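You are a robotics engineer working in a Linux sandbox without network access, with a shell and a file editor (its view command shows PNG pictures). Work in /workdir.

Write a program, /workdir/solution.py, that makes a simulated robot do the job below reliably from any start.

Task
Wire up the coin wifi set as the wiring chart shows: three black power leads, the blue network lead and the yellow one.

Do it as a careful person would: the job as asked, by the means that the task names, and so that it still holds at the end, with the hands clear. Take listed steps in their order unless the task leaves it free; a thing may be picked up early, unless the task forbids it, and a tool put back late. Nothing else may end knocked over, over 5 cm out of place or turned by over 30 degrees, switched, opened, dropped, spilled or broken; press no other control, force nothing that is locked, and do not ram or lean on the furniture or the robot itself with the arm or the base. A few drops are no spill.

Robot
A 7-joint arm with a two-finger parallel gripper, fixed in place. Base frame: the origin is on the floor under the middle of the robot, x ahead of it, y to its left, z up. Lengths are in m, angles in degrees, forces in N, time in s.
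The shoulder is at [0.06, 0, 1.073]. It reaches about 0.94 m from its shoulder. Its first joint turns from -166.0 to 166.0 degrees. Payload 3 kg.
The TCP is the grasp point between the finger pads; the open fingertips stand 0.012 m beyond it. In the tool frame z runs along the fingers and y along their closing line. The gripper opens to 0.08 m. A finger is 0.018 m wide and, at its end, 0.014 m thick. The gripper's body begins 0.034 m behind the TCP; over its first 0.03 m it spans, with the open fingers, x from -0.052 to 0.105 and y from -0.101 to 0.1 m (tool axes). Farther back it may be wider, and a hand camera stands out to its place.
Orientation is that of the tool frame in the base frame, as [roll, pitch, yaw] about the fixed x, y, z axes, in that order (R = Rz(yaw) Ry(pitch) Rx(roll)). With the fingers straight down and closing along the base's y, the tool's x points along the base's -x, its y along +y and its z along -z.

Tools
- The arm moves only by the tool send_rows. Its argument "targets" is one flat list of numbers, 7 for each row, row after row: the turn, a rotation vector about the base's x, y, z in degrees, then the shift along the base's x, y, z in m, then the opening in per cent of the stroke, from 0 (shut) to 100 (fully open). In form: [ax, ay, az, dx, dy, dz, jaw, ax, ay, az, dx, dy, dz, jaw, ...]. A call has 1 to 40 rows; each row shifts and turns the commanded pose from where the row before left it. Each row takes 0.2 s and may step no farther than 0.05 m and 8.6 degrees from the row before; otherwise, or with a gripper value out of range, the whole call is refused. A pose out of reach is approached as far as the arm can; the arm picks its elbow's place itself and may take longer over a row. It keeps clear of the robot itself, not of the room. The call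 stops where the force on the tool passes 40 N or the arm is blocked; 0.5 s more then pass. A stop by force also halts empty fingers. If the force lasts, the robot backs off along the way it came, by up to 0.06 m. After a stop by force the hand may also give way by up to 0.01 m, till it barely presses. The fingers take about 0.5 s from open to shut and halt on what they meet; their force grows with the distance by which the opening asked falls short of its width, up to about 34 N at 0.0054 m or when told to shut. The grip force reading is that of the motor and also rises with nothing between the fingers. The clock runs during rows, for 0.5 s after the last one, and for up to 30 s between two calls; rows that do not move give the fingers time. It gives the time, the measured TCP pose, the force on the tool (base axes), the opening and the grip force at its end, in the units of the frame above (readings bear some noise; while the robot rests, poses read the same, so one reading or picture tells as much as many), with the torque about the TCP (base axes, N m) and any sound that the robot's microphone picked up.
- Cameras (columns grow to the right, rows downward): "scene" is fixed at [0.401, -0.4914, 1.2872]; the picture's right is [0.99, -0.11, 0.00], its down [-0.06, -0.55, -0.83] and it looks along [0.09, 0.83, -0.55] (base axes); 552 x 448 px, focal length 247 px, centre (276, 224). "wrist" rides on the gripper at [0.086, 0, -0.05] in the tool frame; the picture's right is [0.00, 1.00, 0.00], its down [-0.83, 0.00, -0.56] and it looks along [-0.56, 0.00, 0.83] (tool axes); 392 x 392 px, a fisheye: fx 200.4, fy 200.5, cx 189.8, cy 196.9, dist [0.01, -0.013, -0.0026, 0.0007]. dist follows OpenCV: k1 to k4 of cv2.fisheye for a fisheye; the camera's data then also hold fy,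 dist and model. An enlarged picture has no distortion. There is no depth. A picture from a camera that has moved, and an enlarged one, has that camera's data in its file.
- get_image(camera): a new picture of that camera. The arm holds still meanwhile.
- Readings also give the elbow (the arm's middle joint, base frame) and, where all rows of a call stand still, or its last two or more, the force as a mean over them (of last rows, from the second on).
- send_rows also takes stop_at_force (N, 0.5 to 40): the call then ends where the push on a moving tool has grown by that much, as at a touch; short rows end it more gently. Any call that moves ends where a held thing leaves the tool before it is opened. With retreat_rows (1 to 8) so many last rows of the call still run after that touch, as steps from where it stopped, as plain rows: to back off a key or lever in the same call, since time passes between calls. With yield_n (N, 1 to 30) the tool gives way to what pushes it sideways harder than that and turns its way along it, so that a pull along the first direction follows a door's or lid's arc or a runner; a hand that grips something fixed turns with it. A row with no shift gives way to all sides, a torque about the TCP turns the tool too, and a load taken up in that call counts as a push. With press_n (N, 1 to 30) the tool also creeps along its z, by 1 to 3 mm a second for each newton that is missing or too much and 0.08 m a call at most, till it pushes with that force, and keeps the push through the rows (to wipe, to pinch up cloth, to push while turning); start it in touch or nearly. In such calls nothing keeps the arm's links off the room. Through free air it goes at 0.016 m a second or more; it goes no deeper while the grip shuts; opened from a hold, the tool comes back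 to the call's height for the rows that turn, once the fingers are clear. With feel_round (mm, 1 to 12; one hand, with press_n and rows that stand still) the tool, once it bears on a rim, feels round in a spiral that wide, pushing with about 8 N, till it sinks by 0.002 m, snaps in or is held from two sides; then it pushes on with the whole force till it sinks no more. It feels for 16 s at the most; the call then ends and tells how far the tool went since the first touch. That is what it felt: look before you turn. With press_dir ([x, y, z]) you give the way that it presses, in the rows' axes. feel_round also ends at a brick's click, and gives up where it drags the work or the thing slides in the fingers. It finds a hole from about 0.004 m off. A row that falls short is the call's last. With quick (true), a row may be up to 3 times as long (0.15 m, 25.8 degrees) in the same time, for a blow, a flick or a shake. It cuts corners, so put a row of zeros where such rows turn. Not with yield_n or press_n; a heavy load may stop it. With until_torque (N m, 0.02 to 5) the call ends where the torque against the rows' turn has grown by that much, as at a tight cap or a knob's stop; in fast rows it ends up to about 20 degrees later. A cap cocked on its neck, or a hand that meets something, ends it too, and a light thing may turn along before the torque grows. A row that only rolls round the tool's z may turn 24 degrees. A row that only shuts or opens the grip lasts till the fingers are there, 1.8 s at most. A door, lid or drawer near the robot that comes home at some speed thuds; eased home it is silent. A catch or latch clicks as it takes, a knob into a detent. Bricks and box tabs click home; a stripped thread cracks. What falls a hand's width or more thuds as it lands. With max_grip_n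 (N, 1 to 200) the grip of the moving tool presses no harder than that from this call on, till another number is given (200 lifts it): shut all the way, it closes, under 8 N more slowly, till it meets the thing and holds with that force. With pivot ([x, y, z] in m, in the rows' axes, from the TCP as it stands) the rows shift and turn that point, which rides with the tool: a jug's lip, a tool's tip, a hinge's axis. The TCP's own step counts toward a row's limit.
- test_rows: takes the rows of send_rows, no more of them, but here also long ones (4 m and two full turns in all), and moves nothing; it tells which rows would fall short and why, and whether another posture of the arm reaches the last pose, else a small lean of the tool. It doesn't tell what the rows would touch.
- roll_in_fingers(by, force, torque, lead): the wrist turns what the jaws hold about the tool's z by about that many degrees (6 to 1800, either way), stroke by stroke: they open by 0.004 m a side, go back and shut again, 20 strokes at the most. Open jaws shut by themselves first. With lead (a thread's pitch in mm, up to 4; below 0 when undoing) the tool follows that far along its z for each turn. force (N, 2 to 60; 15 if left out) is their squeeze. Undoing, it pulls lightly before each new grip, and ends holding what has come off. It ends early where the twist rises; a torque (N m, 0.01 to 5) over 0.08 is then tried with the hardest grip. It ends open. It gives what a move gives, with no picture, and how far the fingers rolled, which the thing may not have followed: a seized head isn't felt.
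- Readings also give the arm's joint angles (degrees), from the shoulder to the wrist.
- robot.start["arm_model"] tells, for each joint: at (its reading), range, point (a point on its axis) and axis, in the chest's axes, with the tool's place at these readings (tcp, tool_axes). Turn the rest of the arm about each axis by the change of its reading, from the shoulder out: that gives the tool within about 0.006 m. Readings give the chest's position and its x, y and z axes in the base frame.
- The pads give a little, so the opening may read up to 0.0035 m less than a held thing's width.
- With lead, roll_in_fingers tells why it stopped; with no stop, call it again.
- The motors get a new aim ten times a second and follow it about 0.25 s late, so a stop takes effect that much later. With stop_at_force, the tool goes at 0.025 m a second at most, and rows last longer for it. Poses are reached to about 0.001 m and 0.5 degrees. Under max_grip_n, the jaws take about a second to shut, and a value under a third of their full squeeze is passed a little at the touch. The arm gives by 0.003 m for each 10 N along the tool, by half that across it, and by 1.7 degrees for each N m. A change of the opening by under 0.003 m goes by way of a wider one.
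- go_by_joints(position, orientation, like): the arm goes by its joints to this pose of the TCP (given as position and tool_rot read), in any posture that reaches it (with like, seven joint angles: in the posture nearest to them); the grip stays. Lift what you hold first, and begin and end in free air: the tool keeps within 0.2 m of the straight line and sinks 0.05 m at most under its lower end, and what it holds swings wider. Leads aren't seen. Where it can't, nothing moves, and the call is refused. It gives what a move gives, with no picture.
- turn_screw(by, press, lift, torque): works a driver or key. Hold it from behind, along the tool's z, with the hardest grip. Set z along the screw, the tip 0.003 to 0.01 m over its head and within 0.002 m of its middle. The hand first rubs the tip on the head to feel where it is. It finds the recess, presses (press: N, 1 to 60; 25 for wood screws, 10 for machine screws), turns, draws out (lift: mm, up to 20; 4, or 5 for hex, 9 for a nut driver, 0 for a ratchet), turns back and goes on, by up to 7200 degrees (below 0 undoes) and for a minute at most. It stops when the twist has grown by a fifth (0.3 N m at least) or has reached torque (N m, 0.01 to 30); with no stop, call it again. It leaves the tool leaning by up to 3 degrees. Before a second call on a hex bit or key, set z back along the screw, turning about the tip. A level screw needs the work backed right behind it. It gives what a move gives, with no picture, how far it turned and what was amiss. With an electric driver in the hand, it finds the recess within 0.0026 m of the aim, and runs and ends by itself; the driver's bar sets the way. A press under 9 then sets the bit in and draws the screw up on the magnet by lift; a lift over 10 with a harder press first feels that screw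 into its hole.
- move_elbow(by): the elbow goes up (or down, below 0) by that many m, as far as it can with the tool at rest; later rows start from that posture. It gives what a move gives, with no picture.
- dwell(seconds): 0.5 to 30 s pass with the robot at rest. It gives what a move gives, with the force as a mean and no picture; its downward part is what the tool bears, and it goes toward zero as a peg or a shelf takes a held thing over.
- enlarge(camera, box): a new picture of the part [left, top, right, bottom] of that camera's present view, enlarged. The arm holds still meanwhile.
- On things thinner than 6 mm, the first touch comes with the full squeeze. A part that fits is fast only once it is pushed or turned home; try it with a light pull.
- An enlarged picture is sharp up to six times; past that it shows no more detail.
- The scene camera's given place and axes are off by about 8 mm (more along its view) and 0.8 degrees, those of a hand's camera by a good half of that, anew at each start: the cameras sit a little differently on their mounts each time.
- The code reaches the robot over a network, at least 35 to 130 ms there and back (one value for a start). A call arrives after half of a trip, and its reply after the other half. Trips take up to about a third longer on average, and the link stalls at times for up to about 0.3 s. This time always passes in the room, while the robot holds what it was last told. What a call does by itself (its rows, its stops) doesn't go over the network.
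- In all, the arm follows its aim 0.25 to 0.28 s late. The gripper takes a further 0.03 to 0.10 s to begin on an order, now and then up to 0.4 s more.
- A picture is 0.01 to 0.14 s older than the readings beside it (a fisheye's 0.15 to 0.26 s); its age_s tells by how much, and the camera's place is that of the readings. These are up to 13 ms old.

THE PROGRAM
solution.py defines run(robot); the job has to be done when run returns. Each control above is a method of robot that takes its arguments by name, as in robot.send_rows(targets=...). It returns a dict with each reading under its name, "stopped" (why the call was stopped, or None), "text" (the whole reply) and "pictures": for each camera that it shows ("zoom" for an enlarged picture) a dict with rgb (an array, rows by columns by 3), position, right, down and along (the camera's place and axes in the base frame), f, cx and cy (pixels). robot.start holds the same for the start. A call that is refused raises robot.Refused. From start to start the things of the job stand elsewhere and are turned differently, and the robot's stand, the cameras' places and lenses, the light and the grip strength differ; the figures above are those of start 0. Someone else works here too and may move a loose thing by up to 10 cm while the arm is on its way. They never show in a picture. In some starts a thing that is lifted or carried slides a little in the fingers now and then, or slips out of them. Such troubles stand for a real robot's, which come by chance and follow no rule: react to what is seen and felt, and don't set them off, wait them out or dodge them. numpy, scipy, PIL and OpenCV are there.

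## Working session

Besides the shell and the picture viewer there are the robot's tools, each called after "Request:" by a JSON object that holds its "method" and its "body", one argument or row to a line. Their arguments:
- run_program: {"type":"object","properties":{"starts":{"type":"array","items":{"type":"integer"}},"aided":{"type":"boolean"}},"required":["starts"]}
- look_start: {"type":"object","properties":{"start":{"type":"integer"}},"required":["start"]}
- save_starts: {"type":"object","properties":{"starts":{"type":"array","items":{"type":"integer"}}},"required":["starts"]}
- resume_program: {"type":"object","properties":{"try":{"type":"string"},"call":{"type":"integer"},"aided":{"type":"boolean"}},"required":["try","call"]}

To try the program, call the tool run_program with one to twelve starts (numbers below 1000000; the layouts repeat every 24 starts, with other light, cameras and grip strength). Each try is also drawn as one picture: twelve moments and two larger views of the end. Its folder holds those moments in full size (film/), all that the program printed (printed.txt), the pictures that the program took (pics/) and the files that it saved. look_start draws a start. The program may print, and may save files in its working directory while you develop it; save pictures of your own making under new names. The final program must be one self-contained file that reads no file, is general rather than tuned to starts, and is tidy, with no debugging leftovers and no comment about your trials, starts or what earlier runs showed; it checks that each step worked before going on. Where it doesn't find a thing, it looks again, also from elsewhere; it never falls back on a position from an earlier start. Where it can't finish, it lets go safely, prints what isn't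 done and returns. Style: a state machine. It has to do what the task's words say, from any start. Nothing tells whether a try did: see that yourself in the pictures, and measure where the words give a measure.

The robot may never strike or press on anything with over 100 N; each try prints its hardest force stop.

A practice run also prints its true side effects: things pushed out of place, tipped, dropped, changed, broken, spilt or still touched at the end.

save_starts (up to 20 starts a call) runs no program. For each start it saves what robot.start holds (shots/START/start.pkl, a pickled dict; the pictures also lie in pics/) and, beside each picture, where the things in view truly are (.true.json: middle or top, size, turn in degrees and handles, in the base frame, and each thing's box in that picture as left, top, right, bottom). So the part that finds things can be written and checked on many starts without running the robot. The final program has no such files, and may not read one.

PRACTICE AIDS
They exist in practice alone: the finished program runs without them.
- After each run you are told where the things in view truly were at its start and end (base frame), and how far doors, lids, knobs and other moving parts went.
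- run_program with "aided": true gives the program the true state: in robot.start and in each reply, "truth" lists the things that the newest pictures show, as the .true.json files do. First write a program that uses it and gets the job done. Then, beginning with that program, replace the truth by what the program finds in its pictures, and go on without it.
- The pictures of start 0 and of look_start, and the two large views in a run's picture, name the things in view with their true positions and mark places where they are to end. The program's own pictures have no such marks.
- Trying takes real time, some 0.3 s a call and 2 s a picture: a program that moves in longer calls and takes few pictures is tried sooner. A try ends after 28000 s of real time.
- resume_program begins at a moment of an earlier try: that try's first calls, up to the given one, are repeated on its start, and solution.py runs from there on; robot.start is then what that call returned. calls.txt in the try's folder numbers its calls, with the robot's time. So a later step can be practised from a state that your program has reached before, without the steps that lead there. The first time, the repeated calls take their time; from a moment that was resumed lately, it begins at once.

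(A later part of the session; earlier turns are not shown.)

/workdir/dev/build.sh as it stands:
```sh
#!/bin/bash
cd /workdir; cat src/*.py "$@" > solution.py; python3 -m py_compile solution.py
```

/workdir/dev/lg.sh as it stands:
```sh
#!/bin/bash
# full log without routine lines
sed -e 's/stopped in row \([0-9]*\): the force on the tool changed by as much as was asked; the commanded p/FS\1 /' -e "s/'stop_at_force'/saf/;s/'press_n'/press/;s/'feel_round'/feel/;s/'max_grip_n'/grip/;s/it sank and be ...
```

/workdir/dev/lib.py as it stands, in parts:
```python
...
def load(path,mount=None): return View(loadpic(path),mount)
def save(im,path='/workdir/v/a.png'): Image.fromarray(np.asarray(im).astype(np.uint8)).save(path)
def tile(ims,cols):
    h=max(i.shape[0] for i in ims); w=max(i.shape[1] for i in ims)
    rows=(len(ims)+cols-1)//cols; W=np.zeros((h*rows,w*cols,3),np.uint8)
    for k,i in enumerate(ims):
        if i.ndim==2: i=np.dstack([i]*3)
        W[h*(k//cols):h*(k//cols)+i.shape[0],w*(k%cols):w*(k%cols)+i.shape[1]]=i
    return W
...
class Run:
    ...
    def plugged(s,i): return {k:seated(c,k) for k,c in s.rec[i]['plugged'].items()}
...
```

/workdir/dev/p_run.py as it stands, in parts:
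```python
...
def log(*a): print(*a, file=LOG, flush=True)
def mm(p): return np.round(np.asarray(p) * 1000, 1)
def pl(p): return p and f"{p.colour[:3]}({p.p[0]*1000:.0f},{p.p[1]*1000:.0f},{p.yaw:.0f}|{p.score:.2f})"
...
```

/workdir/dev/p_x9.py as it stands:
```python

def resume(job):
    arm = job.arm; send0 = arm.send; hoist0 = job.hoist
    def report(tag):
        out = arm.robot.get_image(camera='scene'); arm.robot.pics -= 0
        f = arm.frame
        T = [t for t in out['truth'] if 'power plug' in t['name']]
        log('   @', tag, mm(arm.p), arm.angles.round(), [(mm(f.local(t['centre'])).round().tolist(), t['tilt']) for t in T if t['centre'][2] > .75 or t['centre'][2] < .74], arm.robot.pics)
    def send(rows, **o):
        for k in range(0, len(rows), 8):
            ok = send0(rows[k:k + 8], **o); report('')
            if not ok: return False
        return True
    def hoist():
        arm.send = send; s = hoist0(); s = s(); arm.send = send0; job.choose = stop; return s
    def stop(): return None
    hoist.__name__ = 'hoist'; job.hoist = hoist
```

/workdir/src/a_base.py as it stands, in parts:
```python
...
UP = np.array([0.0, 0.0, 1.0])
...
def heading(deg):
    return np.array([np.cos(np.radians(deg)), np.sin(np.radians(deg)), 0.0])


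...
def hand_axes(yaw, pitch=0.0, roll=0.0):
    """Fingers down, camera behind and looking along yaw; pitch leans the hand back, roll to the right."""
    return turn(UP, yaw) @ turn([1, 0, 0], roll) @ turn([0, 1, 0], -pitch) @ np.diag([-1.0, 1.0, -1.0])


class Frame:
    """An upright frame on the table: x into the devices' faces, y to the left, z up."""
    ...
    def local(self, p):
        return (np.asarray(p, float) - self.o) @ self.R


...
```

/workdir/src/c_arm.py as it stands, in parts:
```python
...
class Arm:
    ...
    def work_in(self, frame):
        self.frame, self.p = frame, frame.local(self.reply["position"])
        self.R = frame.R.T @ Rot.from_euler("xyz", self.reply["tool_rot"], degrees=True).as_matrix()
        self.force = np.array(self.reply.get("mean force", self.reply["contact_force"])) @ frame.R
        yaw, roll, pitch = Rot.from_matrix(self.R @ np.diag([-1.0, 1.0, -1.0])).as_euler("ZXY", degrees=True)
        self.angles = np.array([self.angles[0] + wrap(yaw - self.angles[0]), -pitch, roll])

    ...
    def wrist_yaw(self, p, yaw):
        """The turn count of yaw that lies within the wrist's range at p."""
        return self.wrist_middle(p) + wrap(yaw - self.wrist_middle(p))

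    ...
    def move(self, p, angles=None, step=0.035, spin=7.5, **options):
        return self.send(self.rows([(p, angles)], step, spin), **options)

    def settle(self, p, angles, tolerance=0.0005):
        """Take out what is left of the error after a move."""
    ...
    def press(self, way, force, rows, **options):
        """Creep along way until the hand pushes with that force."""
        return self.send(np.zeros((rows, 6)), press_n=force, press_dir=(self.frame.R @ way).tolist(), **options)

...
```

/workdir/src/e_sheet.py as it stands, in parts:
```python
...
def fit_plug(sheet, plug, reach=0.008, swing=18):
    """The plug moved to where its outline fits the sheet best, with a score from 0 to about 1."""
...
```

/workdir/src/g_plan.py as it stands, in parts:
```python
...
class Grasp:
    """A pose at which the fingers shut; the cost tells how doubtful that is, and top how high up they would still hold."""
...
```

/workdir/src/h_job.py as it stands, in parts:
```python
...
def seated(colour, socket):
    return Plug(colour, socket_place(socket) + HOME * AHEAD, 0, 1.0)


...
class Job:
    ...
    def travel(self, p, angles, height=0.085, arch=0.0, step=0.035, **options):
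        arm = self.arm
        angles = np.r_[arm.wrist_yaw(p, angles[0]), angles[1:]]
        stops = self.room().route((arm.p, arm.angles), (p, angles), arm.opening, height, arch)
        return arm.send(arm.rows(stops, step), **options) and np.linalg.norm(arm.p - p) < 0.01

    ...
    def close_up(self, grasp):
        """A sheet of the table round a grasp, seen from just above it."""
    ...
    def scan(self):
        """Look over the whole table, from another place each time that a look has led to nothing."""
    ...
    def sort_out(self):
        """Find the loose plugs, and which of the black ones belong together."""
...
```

View /workdir/v/a32.png

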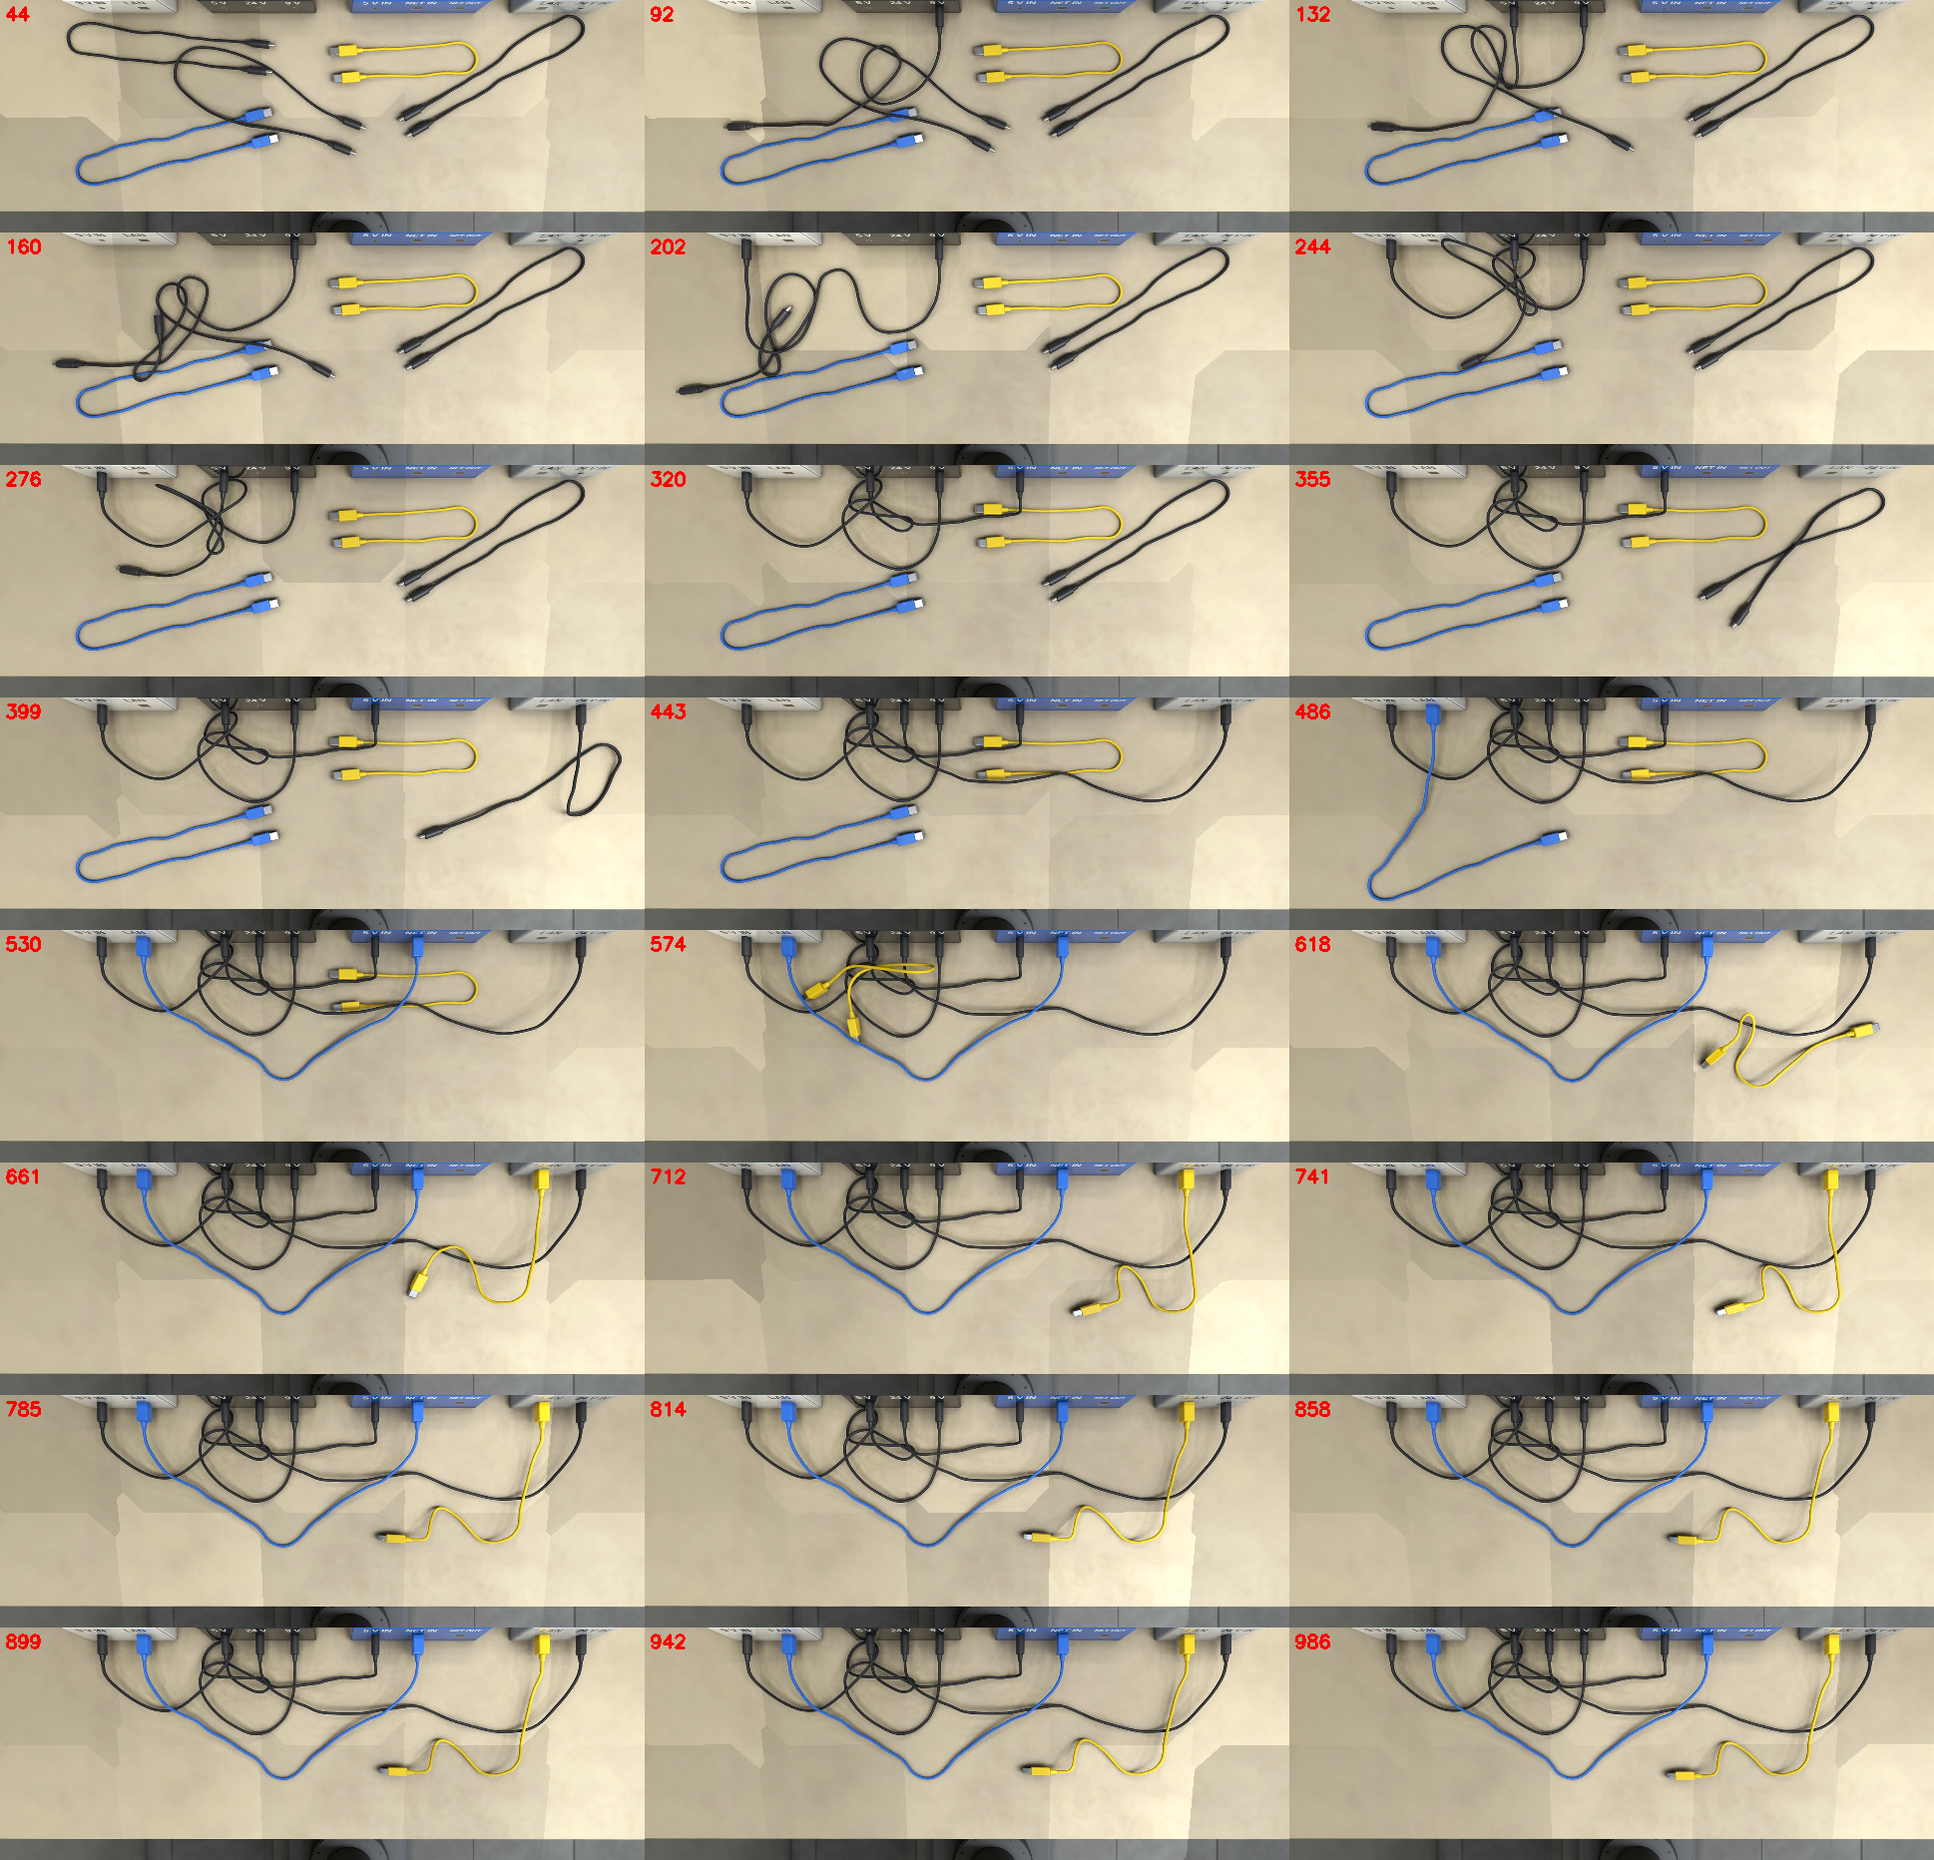

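View /workdir/v/a37.png

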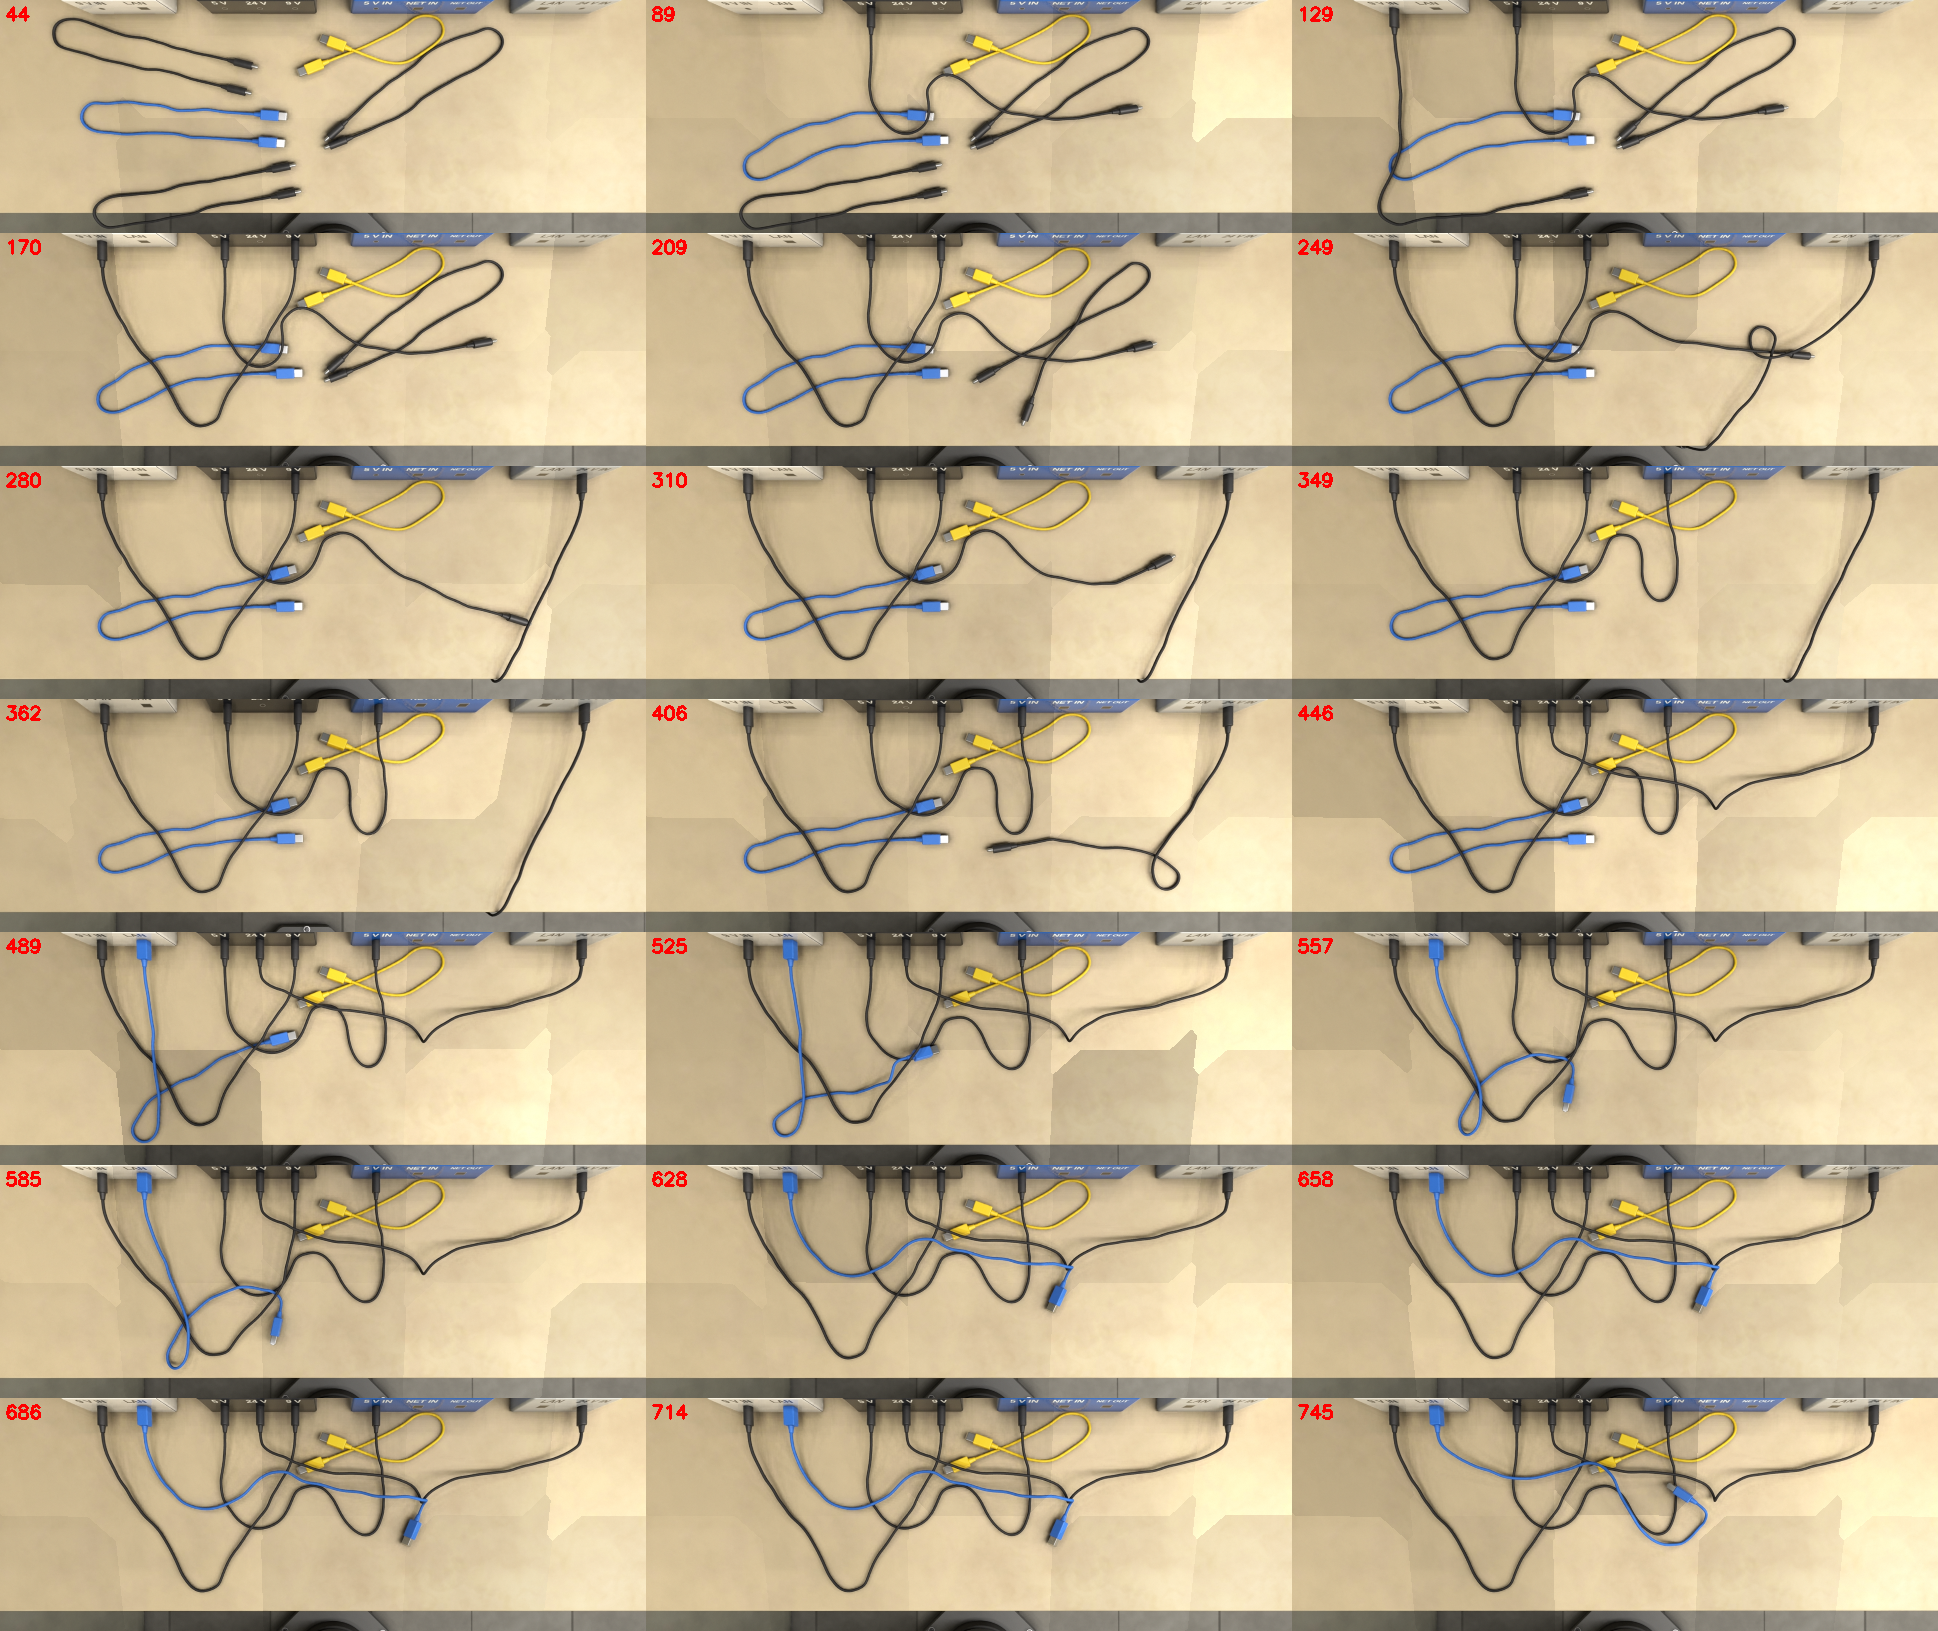

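```bash
cd /workdir && ls runs/022_start32/film; cat shots/0/pics/000_scene.true.json | head -c 2500; ls shots; sed -n 1,3p runs/022_start32/calls.txt; sed -n 670,675p runs/022_start32/calls.txt
```

```text
00_0s.png
01_50s.png
02_104s.png
03_168s.png
04_253s.png
05_375s.png
06_471s.png
07_651s.png
08_895s.png
09_1104s.png
10_1289s.png
11_1439s.png
{"time_s": 0.0, "things": [{"name": "power lead", "centre": [0.35, 0.571, 0.742], "corners": [[0.467, 0.485, 0.746], [0.267, 0.664, 0.742], [0.248, 0.641, 0.742], [0.432, 0.465, 0.746]], "top_z": 0.746, "box": [219, 190, 266, 207]}, {"name": "power plug", "centre": [0.443, 0.447, 0.746], "size": [0.012, 0.012, 0.046], "yaw": -149.0, "tilt": 90, "foot_top_z": [0.74, 0.752]}, {"name": "power plug", "centre": [0.477, 0.467, 0.746], "size": [0.012, 0.012, 0.046], "yaw": -149.0, "tilt": 90, "foot_top_z": [0.74, 0.752]}, {"name": "power lead", "centre": [0.536, 0.285, 0.744], "corners": [[0.651, 0.238, 0.742], [0.424, 0.369, 0.746], [0.404, 0.336, 0.746], [0.642, 0.213, 0.744]], "top_z": 0.748, "box": [254, 218, 322, 238]}, {"name": "power plug", "centre": [0.385, 0.346, 0.746], "size": [0.012, 0.012, 0.046], "yaw": 63.0, "tilt": 90, "foot_top_z": [0.739, 0.753]}, {"name": "power plug", "centre": [0.406, 0.38, 0.746], "size": [0.012, 0.012, 0.046], "yaw": 58.0, "tilt": 90, "foot_top_z": [0.739, 0.753]}, {"name": "power lead", "centre": [0.151, 0.391, 0.68], "corners": [[0.252, 0.387, 0.746], [0.093, 0.416, 0.58], [0.076, 0.388, 0.594], [0.26, 0.349, 0.746]], "top_z": 0.747, "box": [180, 218, 216, 248]}, {"name": "power plug", "centre": [0.28, 0.343, 0.746], "size": [0.012, 0.012, 0.046], "yaw": 73.0, "tilt": 90, "foot_top_z": [0.739, 0.753]}, {"name": "power plug", "centre": [0.273, 0.386, 0.746], "size": [0.012, 0.012, 0.046], "yaw":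 86.0, "tilt": 90, "foot_top_z": [0.738, 0.754]}, {"name": "blue network lead", "centre": [0.248, 0.555, 0.742], "corners": [[0.356, 0.473, 0.746], [0.171, 0.651, 0.742], [0.153, 0.635, 0.742], [0.327, 0.445, 0.746]], "top_z": 0.746, "box": [199, 192, 241, 210]}, {"name": "blue network plug", "centre": [0.344, 0.429, 0.746], "size": [0.015, 0.012, 0.05], "yaw": -136.0, "tilt": 90, "foot_top_z": [0.74, 0.752], "box": [234, 209, 244, 215]}, {"name": "blue network plug", "centre": [0.372, 0.457, 0.746], "size": [0.015, 0.012, 0.05], "yaw": -136.0, "tilt": 90, "foot_top_z": [0.74, 0.752], "box": [241, 206, 250, 211]}, {"name": "yellow network lead", "centre": [0.555, 0.286, 0.744], "corners": [[0.545, 0.374, 0.746], [0.492, 0.361, 0.747], [0.566, 0.212, 0.742], [0.599, 0.226, 0.743]], "top_z": 0.747, "box": [275, 216, 308, 240]}, {"name": "yellow network plug", "centre": [0.481, 0.381, 0.746], "size": [0.015, 0.012, 0.05], "yaw": 29.0, "tilt": 88, "foot_top_z": [0.74, 0.753], "box": [267, 213, 275, 219]}, {"name": "yellow network plug",0
1
10
11
12
13
14
15
16
17
18
19
2
20
21
22
23
3
4
5
6
7
8
9
1 0.8 s send_rows
2 4.6 s send_rows
3 5.6 s dwell
670 939.9 s send_rows
671 940.6 s send_rows
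672 943.9 s send_rows
673 944.7 s send_rows
674 946.4 s send_rows
675 947.4 s send_rows
```

```bash
cd /workdir && cat dev/mkres.py dev/ed.py dev/t25.py; dev/lg.sh 022_start37 | sed -n '/^489/,/^525/p' | cut -c1-220;  dev/lg.sh 022_start37 | sed -n '/^628/,/^686/p' | cut -c1-220; dev/lg.sh 022_start32 | sed -n '/^666/,/^688/p' | cut -c1-250
```

```text
exec(open('/workdir/dev/lib.py').read())
r=Run(sys.argv[1])
open('/workdir/dev/tmp.py','w').write(f'\nROW_O={r.row.o.tolist()}; ROW_YAW={r.row.yaw}; MOUNT={r.mount.tolist()}\n')
def sub(path, *pairs):
    s=open(path).read()
    for a,b in pairs:
        assert s.count(a)==1, (s.count(a), a)
        s=s.replace(a,b)
    open(path,'w').write(s)
def between(path, a, b, new):
    s=open(path).read(); i=s.index(a); j=s.index(b,i+1) if b else len(s)
    open(path,'w').write(s[:i]+new+s[j:])
# close-up sheets after given scans: run call:offset:x:y:yaw:colour
exec(open('/workdir/dev/lib.py').read())
r=Run(sys.argv[1]); ims=[]
for a in sys.argv[2:]:
    c,k,x,y,yaw,col=a.split(':'); n=[q for q in r.rec if q['call']==int(c)][0]['pics']+int(k); v=r.view(n); p=np.array([float(x),float(y)])/1000
    sh=Sheet([v],r.row,p-.07,p+.07,.0004); pg=fit_plug(sh,Plug(col,np.r_[p,PLUG_Z],float(yaw)),.011,12)
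    g=np.dstack(np.indices(sh.shape))*sh.res+sh.lo; photo=v.sample(r.row.world(np.dstack([g,np.full(sh.shape,.002)])))
    h=relief(sh,pg,[pg]); ims+=[photo,draw(sh,[pg],show(sh)),(sh.thing*255).astype(np.uint8),(h/.012*255).clip(0,255).astype(np.uint8)]
    class A(Arm):
        def __init__(s): s.frame=r.row
    gr=plan_grasp(sh,h,Room([]),A(),pg,0); print(pl(pg),gr and (gr.cost,gr.angles,gr.p))
save(tile(ims,4))
489 691s/792 sort_out > choose blu(-140,201,-76|0.94) yel(-46,116,69|0.98) yel(-80,148,111|0.82)  margin 16.5
493 699s/797 approach > choose blu(-140,201,-76|0.94) -> timer NET IN cost 2.4  roll 0 z 16.6
       504 send {saf: 3} [-163.8  276.8   12.8] F [-0.4  0.6  0.1] 0.0134  
       505 send {saf: 3} [-164.6  278.2   12.7] F [-0.4  0.5  0. ] 0.0134  
       506 send {grip: 200} [-164.5  278.1   12.7] F [-0.7  0.  -0.5] 0.0031  
506 717s/810 pinch > shift blu(-140,201,-76|0.94) s 54 at [-164.1  277.7] gap 0.0031
       507 send {saf: 5} [-177.3  311.2   47.6] F [ 0.8 -0.1 -0.4] 0.0031  
       508 send {saf: 5} [-203.9  227.7  110.2] F [-0.8  0.9  0.3] 0.0031  
       509 send {saf: 4} [-214.3  253.5   17.3] F [-0.2 -1.3  0.7] 0.0031  
       510 send {grip: 200} [-214.3  253.5   17.4] F [-0.1  0.8  0. ] 0.0156  
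512 735s/843 shift > scan to blu(-190,180,-73|-0.25) at [-214.9  253.4]
525 740s/853 sort_out > choose blu(-162,205,-74|0.72) yel(-46,116,69|0.99) yel(-80,148,111|0.82)  margin 16.5 FALSE ['blu(-162,205,-74|0.72)'] RAISED [([-161.7, 201.9, 15.5], 60)]
628 907s/1025 sort_out > choose blu(-175,4,155|0.93) yel(-46,116,69|0.99) yel(-80,149,111|0.82)  margin 16.5 SIDE [[-176.7, 4.6]]
633 916s/1029 approach > take blu(-175,4,156|0.93) -> timer NET IN cost 0.1  roll 0 z 13.2
       639 send {saf: 3} [-173.1    2.7   13.3] F [-0.1 -0.2 -0.3] 0.023  
       640 send {saf: 3} [-172.9    3.6   12.5] F [0.2 0.1 0.1] 0.023  
       641 send {grip: 8} [-173.2    2.8   12.4] F [-0.3  0.6 -0.6] 0.0181  
644 930s/1038 take > scan gap 0.08 held [ 4.  0. -7.]
658 937s/1046 sort_out > choose blu(-176,4,156|0.95) yel(-46,116,69|0.99) yel(-80,149,111|0.82)  margin 16.5 RAISED [([-177.4, 3.9, 9.5], 90)]
663 947s/1051 approach > take blu(-176,4,158|0.95) -> timer NET IN cost 0.1  roll 0 z 13.2
       667 send {saf: 3} [-173.1    3.2   14.9] F [-1.6  0.4 -0.3] 0.023  
       668 send {saf: 3} [-174.8    2.8   12.5] F [ 0.1 -0.3 -0.3] 0.023  
       669 send {grip: 8} [-174.8    2.9   12.5] F [-0.6  0.5  0.2] 0.0178  
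672 959s/1056 take > scan gap 0.0801 held [ 4.  0. -7.]
686 966s/1065 sort_out > choose blu(-176,3,156|0.94) yel(-46,116,69|0.99) yel(-80,148,111|0.82)  margin 16.5 RAISED [([-177.4, 3.9, 9.5], 90)]
666 936s/1102 approach > take yel(-160,-6,159|0.98) -> timer NET OUT cost 0.1  roll 0 z 13.2
       672 send {saf: 3} [-160.7   -7.8   12. ] F [-0.1  0.   0.5] 0.0225 stopped in row 12: the force on the tool passed its limit at 40 N (the readings are from a 
       674 send {grip: 8} [-160.5   -7.9   11.9] F [0.3 0.3 0.5] 0.0149  
       675 send {grip: 200} [-160.5   -7.9   11.9] F [ 0.4 -0.2  0.5] 0.0146  
      SHED [-160.3   -6.1  121.2] [159.1  39.9   0.2]
678 952s/1114 take > carry gap 0.0146 held [ 0.3  0.  -5.9]
688 964s/1135 carry > insert true held [ 1.5 -0.1 -0.6] tilt 70 pic 250 j [23.2, 36.4, -32.8, 126.5, 42.3, 28.3, -42.7]
```

```bash
cd /workdir && cat > dev/t27.py <<'E'
exec(open('/workdir/dev/lib.py').read())
# truth of all things (non plug) in start 0, in short
d=json.load(open('/workdir/shots/0/pics/000_scene.true.json'))
for t in d['things']:
    if 'plug' not in t['name'] and 'lead' not in t['name']: print(t)
print({k:v for k,v in d.items() if k!='things'})
E
python3 dev/t27.py | cut -c1-400
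```

```text
{'time_s': 0.0}
```

```bash
cd /workdir && python3 dev/t25.py 022_start37 489:2:-140:201:-76:blue 628:2:-175:4:156:blue && cp v/a.png v/b.png; python3 dev/t25.py 022_start32 530:2:-95:94:91:yellow 785:2:-195:29:87:yellow; python3 -c "
from PIL import Image
a,b=Image.open('/workdir/v/b.png'),Image.open('/workdir/v/a.png'); w=Image.new('RGB',(a.width,a.height+b.height)); w.paste(a,(0,0)); w.paste(b,(0,a.height)); w.save('/workdir/v/a.png')"
```

```text
blu(-139,201,-76|0.93) (np.float64(10.440000176727773), array([-75.8838,   0.    ,   0.    ]), array([-0.1395,  0.2025,  0.0166]))
blu(-175,4,156|0.93) (np.float64(0.07999997243285165), array([155.8808,   0.    ,   0.    ]), array([-0.1736,  0.0034,  0.0132]))
yel(-96,93,94|0.96) (np.float64(11.490995993264125), array([94.3057,  0.    , -4.    ]), array([-0.097 ,  0.0914,  0.0176]))
yel(-195,29,87|0.88) (np.float64(0.07999997243285095), array([87.1104,  0.    ,  0.    ]), array([-0.1947,  0.027 ,  0.0132]))
```

View /workdir/v/a.png

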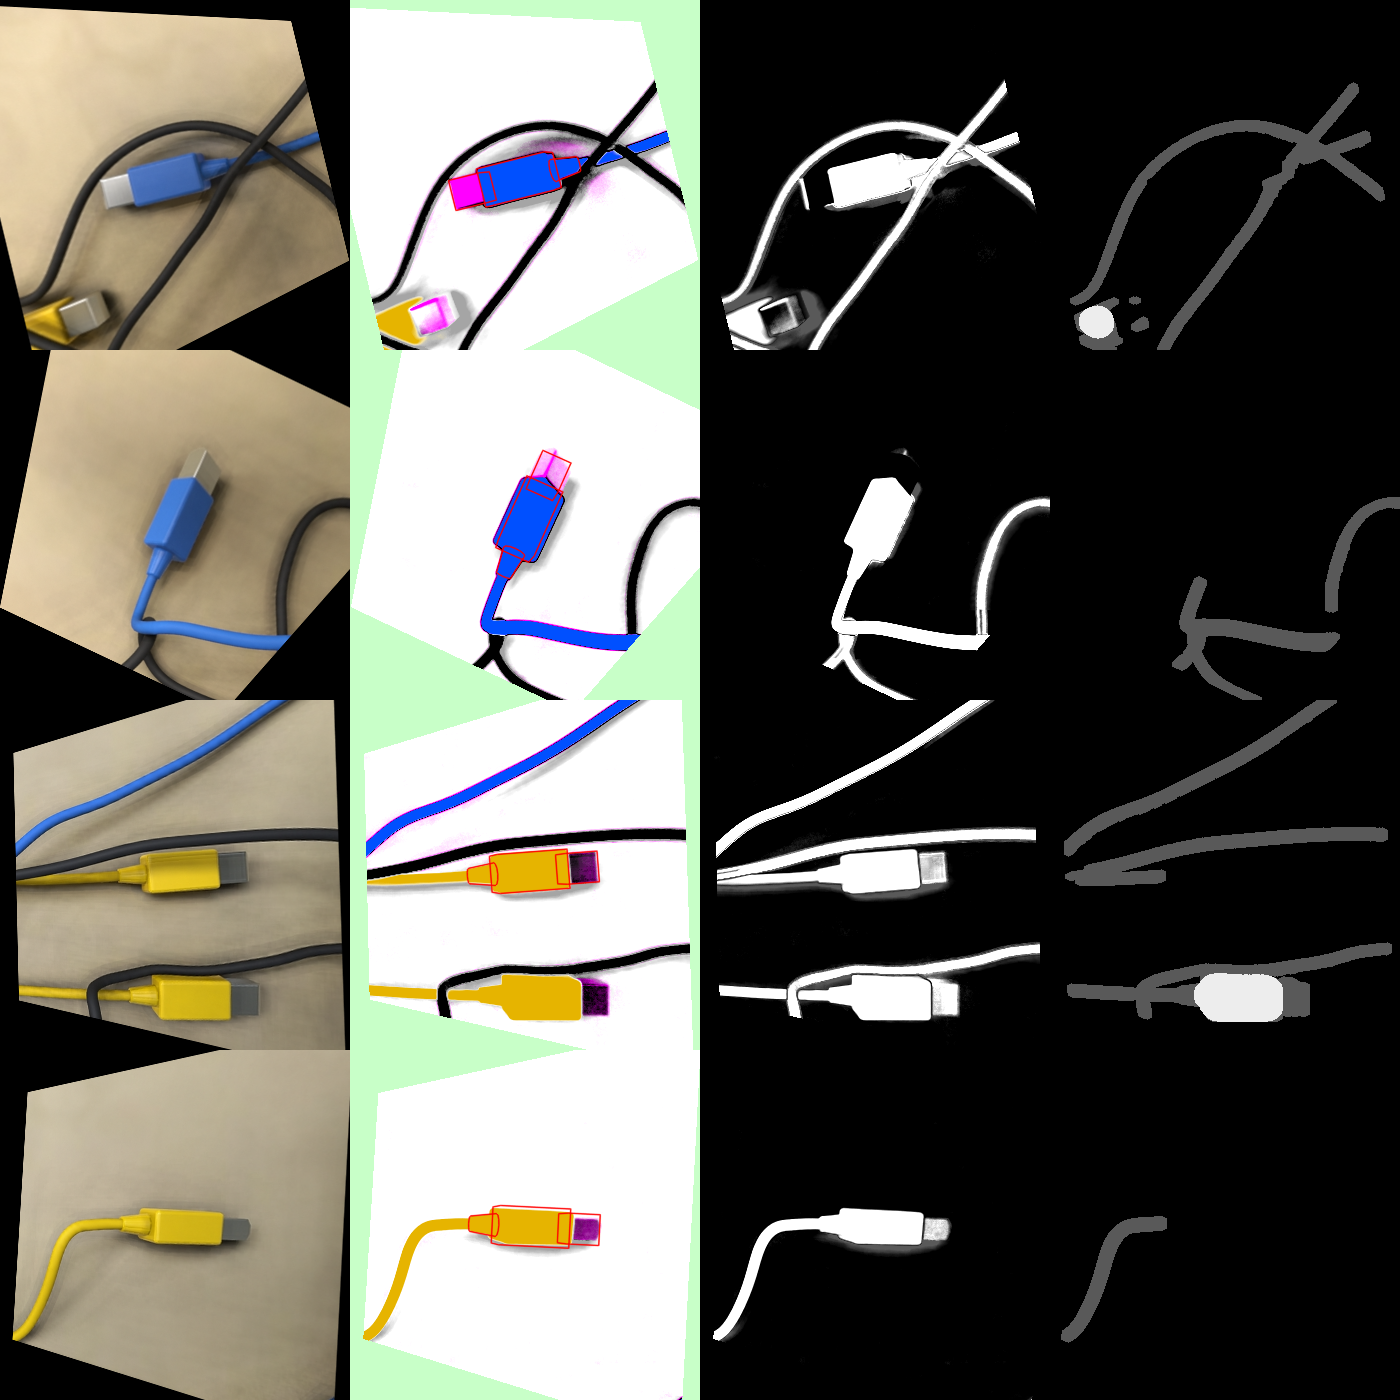

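```bash
cd /workdir && cat > dev/mkres.py <<'E'
# mkres.py run:call ... -> dev/tmp.py with the states to resume from, keyed by the robot's clock
exec(open('/workdir/dev/lib.py').read())
S={}
for a in sys.argv[1:]:
    name,c=a.split(':'); r=Run(name); q=[x for x in r.rec if x['call']==int(c)][0]
    t=float([l for l in open(r.dir+'/calls.txt') if l.split()[0]==c][0].split()[1])
    S[a]=(t,r.row.o.tolist(),r.row.yaw,r.mount.tolist(),q['plugged'])
open('/workdir/dev/tmp.py','w').write(f'''
STATES={S!r}
def restore(job):
    key=min(STATES,key=lambda k:abs(STATES[k][0]-job.arm.reply['clock'])); _,o,yaw,mount,plugged=STATES[key]
    job.arm.mount=np.array(mount); job.arm.angles=np.zeros(3); job.arm.frame=Frame(o,yaw); job.arm.work_in(job.arm.frame); job.arm.heard=''
    job.plugged={{s:seated(c,s) for s,c in plugged.items()}}; log('RESUME',key); return key
''')
print({k:v[0] for k,v in S.items()})
E
python3 dev/mkres.py 022_start37:489 022_start37:658 022_start32:785 022_start32:530
cat > dev/p_x10.py <<'E'

SHOTS = []
def peek(job, plug, tag):
    arm = job.arm
    sh = job.close_up(Grasp(0, plug.p, (plug.yaw, 0, 0), 0.03)); seen = fit_plug(sh, plug, 0.025, 30); f = arm.frame
    T = [t for t in arm.robot.truth if 'plug' in t['name'] and plug.colour in t['name']]
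    t = min(T, key=lambda t: np.linalg.norm(f.local(t['centre']) - plug.p))
    log('PEEK', tag, 'pic', arm.robot.pics, pl(seen), mm(f.local(t['centre'])), t['tilt'], t['foot_top_z']); return seen
def touch(job, p, angles, z):
    arm = job.arm; arm.opening = 0; angles = np.r_[arm.wrist_yaw(p, angles[0]), angles[1:]]
    job.travel(np.r_[p[:2], 0.045], angles); arm.settle(np.r_[p[:2], 0.045], angles)
    arm.move(np.r_[p[:2], z], angles, step=0.0012, stop_at_force=2); log('TOUCH', mm(arm.p), arm.force)
def wipe(job, way, n, force):
    arm = job.arm
    arm.press(-UP, force, 4); log('PRESSED', mm(arm.p), arm.force)
    for k in range(n):
        arm.send(np.tile(np.r_[0, 0, 0, 0.0015 * way], (3, 1)), press_n=force, press_dir=[0, 0, -1])
    arm.move(arm.p + 0.03 * UP, step=0.006)
def resume(job):
    key = restore(job); arm = job.arm
    job.scan(); job.sort_out()
    colour = 'blue' if '37' in key else 'yellow'
    plug = min((p for p in job.loose if p.colour == colour), key=lambda p: p.p[0]); plug = peek(job, plug, 'start')
    if key[-3:] in ('658', '785'):
        touch(job, plug.p, (plug.yaw, 0, 0), 0.02); arm.press(-UP, 6, 8); log('PRESSED', mm(arm.p), arm.force); arm.move(arm.p + 0.03 * UP, step=0.006)
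        plug = peek(job, plug, 'pressed')
        for s in (1, -1, -1):
            way = s * heading(plug.yaw + 90)
            touch(job, plug.p - 0.002 * way, (plug.yaw, 0, -s * 15), 0.02); wipe(job, way, 6, 4)
            plug = peek(job, plug, f'rolled {s}')
    return job.finish
E
dev/build.sh dev/p_run.py dev/tmp.py dev/p_x10.py; python3 - <<'E'
exec(open('/workdir/dev/lib.py').read())
R=hand_axes(0,0,-15); print(R@[0,0.014,0.012], R@[0,-0.014,0.012])
E
```

```text
{'022_start37:489': 691.9, '022_start37:658': 937.3, '022_start32:785': 1116.1, '022_start32:530': 717.2}
[ 0.      0.0104 -0.0152] [ 0.     -0.0166 -0.008 ]
```

Request:
{"method": "resume_program", "body": {
  "try": "022_start37",
  "call": 658,
  "aided": true
}}

```text
start 37: the program ran to its end; ended at 1040 s after 81 calls; force stops 1, the hardest at 40 N; side effects: none; picture: runs/023_start37/film.png
truly, at the start (base frame, m): power lead middle [0.25, 0.675, 0.742]; power plug middle [0.315, 0.527, 0.746], turned -149.0 degrees; power plug middle [0.35, 0.548, 0.746], turned -149.0 degrees; power lead middle [0.527, 0.338, 0.742]; power plug middle [0.367, 0.365, 0.746], turned 66.0 degrees; power plug middle [0.377, 0.38, 0.746], turned 87.0 degrees; power lead middle [0.136, 0.471, 0.742]; power plug middle [0.258, 0.365, 0.746], turned -124.0 degrees; power plug middle [0.28, 0.399, 0.746], turned -124.0 degrees; blue network lead middle [0.207, 0.57, 0.742]; blue network plug middle [0.294, 0.438, 0.746], turned -139.0 degrees; blue network plug middle [0.325, 0.464, 0.746], turned -139.0 degrees; yellow network lead middle [0.529, 0.411, 0.743]; yellow network plug middle [0.468, 0.472, 0.746], turned 24.0 degrees; yellow network plug middle [0.42, 0.47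, 0.746], turned 67.0 degrees
truly, at the end (base frame, m): power lead middle [0.402, 0.412, 0.747]; power plug middle [0.379, 0.606, 0.766], turned -45.0 degrees; power plug middle [0.553, 0.208, 0.746], turned -123.0 degrees; power lead middle [0.527, 0.339, 0.742]; power plug middle [0.367, 0.365, 0.746], turned 66.0 degrees; power plug middle [0.377, 0.38, 0.746], turned 87.0 degrees; power lead middle [0.131, 0.457, 0.73]; power plug middle [0.254, 0.357, 0.746], turned -116.0 degrees; power plug middle [0.278, 0.392, 0.746], turned -118.0 degrees; blue network lead middle [0.207, 0.57, 0.742]; blue network plug middle [0.294, 0.438, 0.746], turned -140.0 degrees; blue network plug middle [0.332, 0.469, 0.746], turned -133.0 degrees; yellow network lead middle [0.529, 0.411, 0.743]; yellow network plug middle [0.468, 0.472, 0.746], turned 24.0 degrees; yellow network plug middle [0.42, 0.47, 0.746], turned 67.0 degrees; wiring chart middle [0.483, 0.876, 0.873], turned -49.0 degrees
Not done: the blue lead from modem LAN to timer NET IN.
Not done: the yellow lead from timer NET OUT to aerial LAN.
plugged 7 tries [0, 0, 0, 0, 0]
```

Request:
{"method": "resume_program", "body": {
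  "try": "022_start32",
  "call": 785,
  "aided": true
}}

```text
start 32: the program ran to its end; ended at 1191 s after 77 calls; force stops 14, the hardest at 40 N; side effects: none; picture: runs/024_start32/film.png
truly, at the start (base frame, m): power lead middle [0.56, 0.326, 0.742]; power plug middle [0.523, 0.169, 0.746], turned 174.0 degrees; power plug middle [0.563, 0.165, 0.746], turned 174.0 degrees; power lead middle [0.53, -0.206, 0.742]; power plug middle [0.436, -0.074, 0.746], turned 30.0 degrees; power plug middle [0.459, -0.062, 0.746], turned 29.0 degrees; power lead middle [0.488, 0.179, 0.745]; power plug middle [0.407, 0.042, 0.746], turned 158.0 degrees; power plug middle [0.445, 0.027, 0.746], turned 158.0 degrees; blue network lead middle [0.399, 0.317, 0.742]; blue network plug middle [0.418, 0.16, 0.746], turned -166.0 degrees; blue network plug middle [0.457, 0.169, 0.746], turned -166.0 degrees; yellow network lead middle [0.539, -0.079, 0.743]; yellow network plug middle [0.513, 0.031, 0.746], turned 4.0 degrees; yellow network plug middle [0.553, 0.035, 0.746], turned 3.0 degrees
truly, at the end (base frame, m): power lead middle [0.493, 0.254, 0.749]; power plug middle [0.42, 0.441, 0.746], turned 177.0 degrees; power plug middle [0.596, 0.11, 0.765], turned -90.0 degrees; power lead middle [0.531, -0.206, 0.742]; power plug middle [0.436, -0.074, 0.746], turned 30.0 degrees; power plug middle [0.46, -0.063, 0.746], turned 31.0 degrees; power lead middle [0.495, 0.29, 0.753]; power plug middle [0.596, 0.385, 0.765], turned -89.0 degrees; power plug middle [0.485, 0.298, 0.75], turned -27.0 degrees; blue network lead middle [0.472, 0.162, 0.748]; blue network plug middle [0.556, -0.073, 0.746], turned -155.0 degrees; blue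 network plug middle [0.598, 0.325, 0.766], turned -90.0 degrees; yellow network lead middle [0.508, 0.105, 0.76]; yellow network plug middle [0.478, 0.212, 0.747], turned -125.0 degrees; yellow network plug middle [0.561, 0.18, 0.749], turned 87.0 degrees; wiring chart middle [0.837, 0.376, 0.873], turned -90.0 degrees
Not done: the yellow lead from timer NET OUT to aerial LAN.
plugged 9 tries [0, 0, 0, 0, 0]
```

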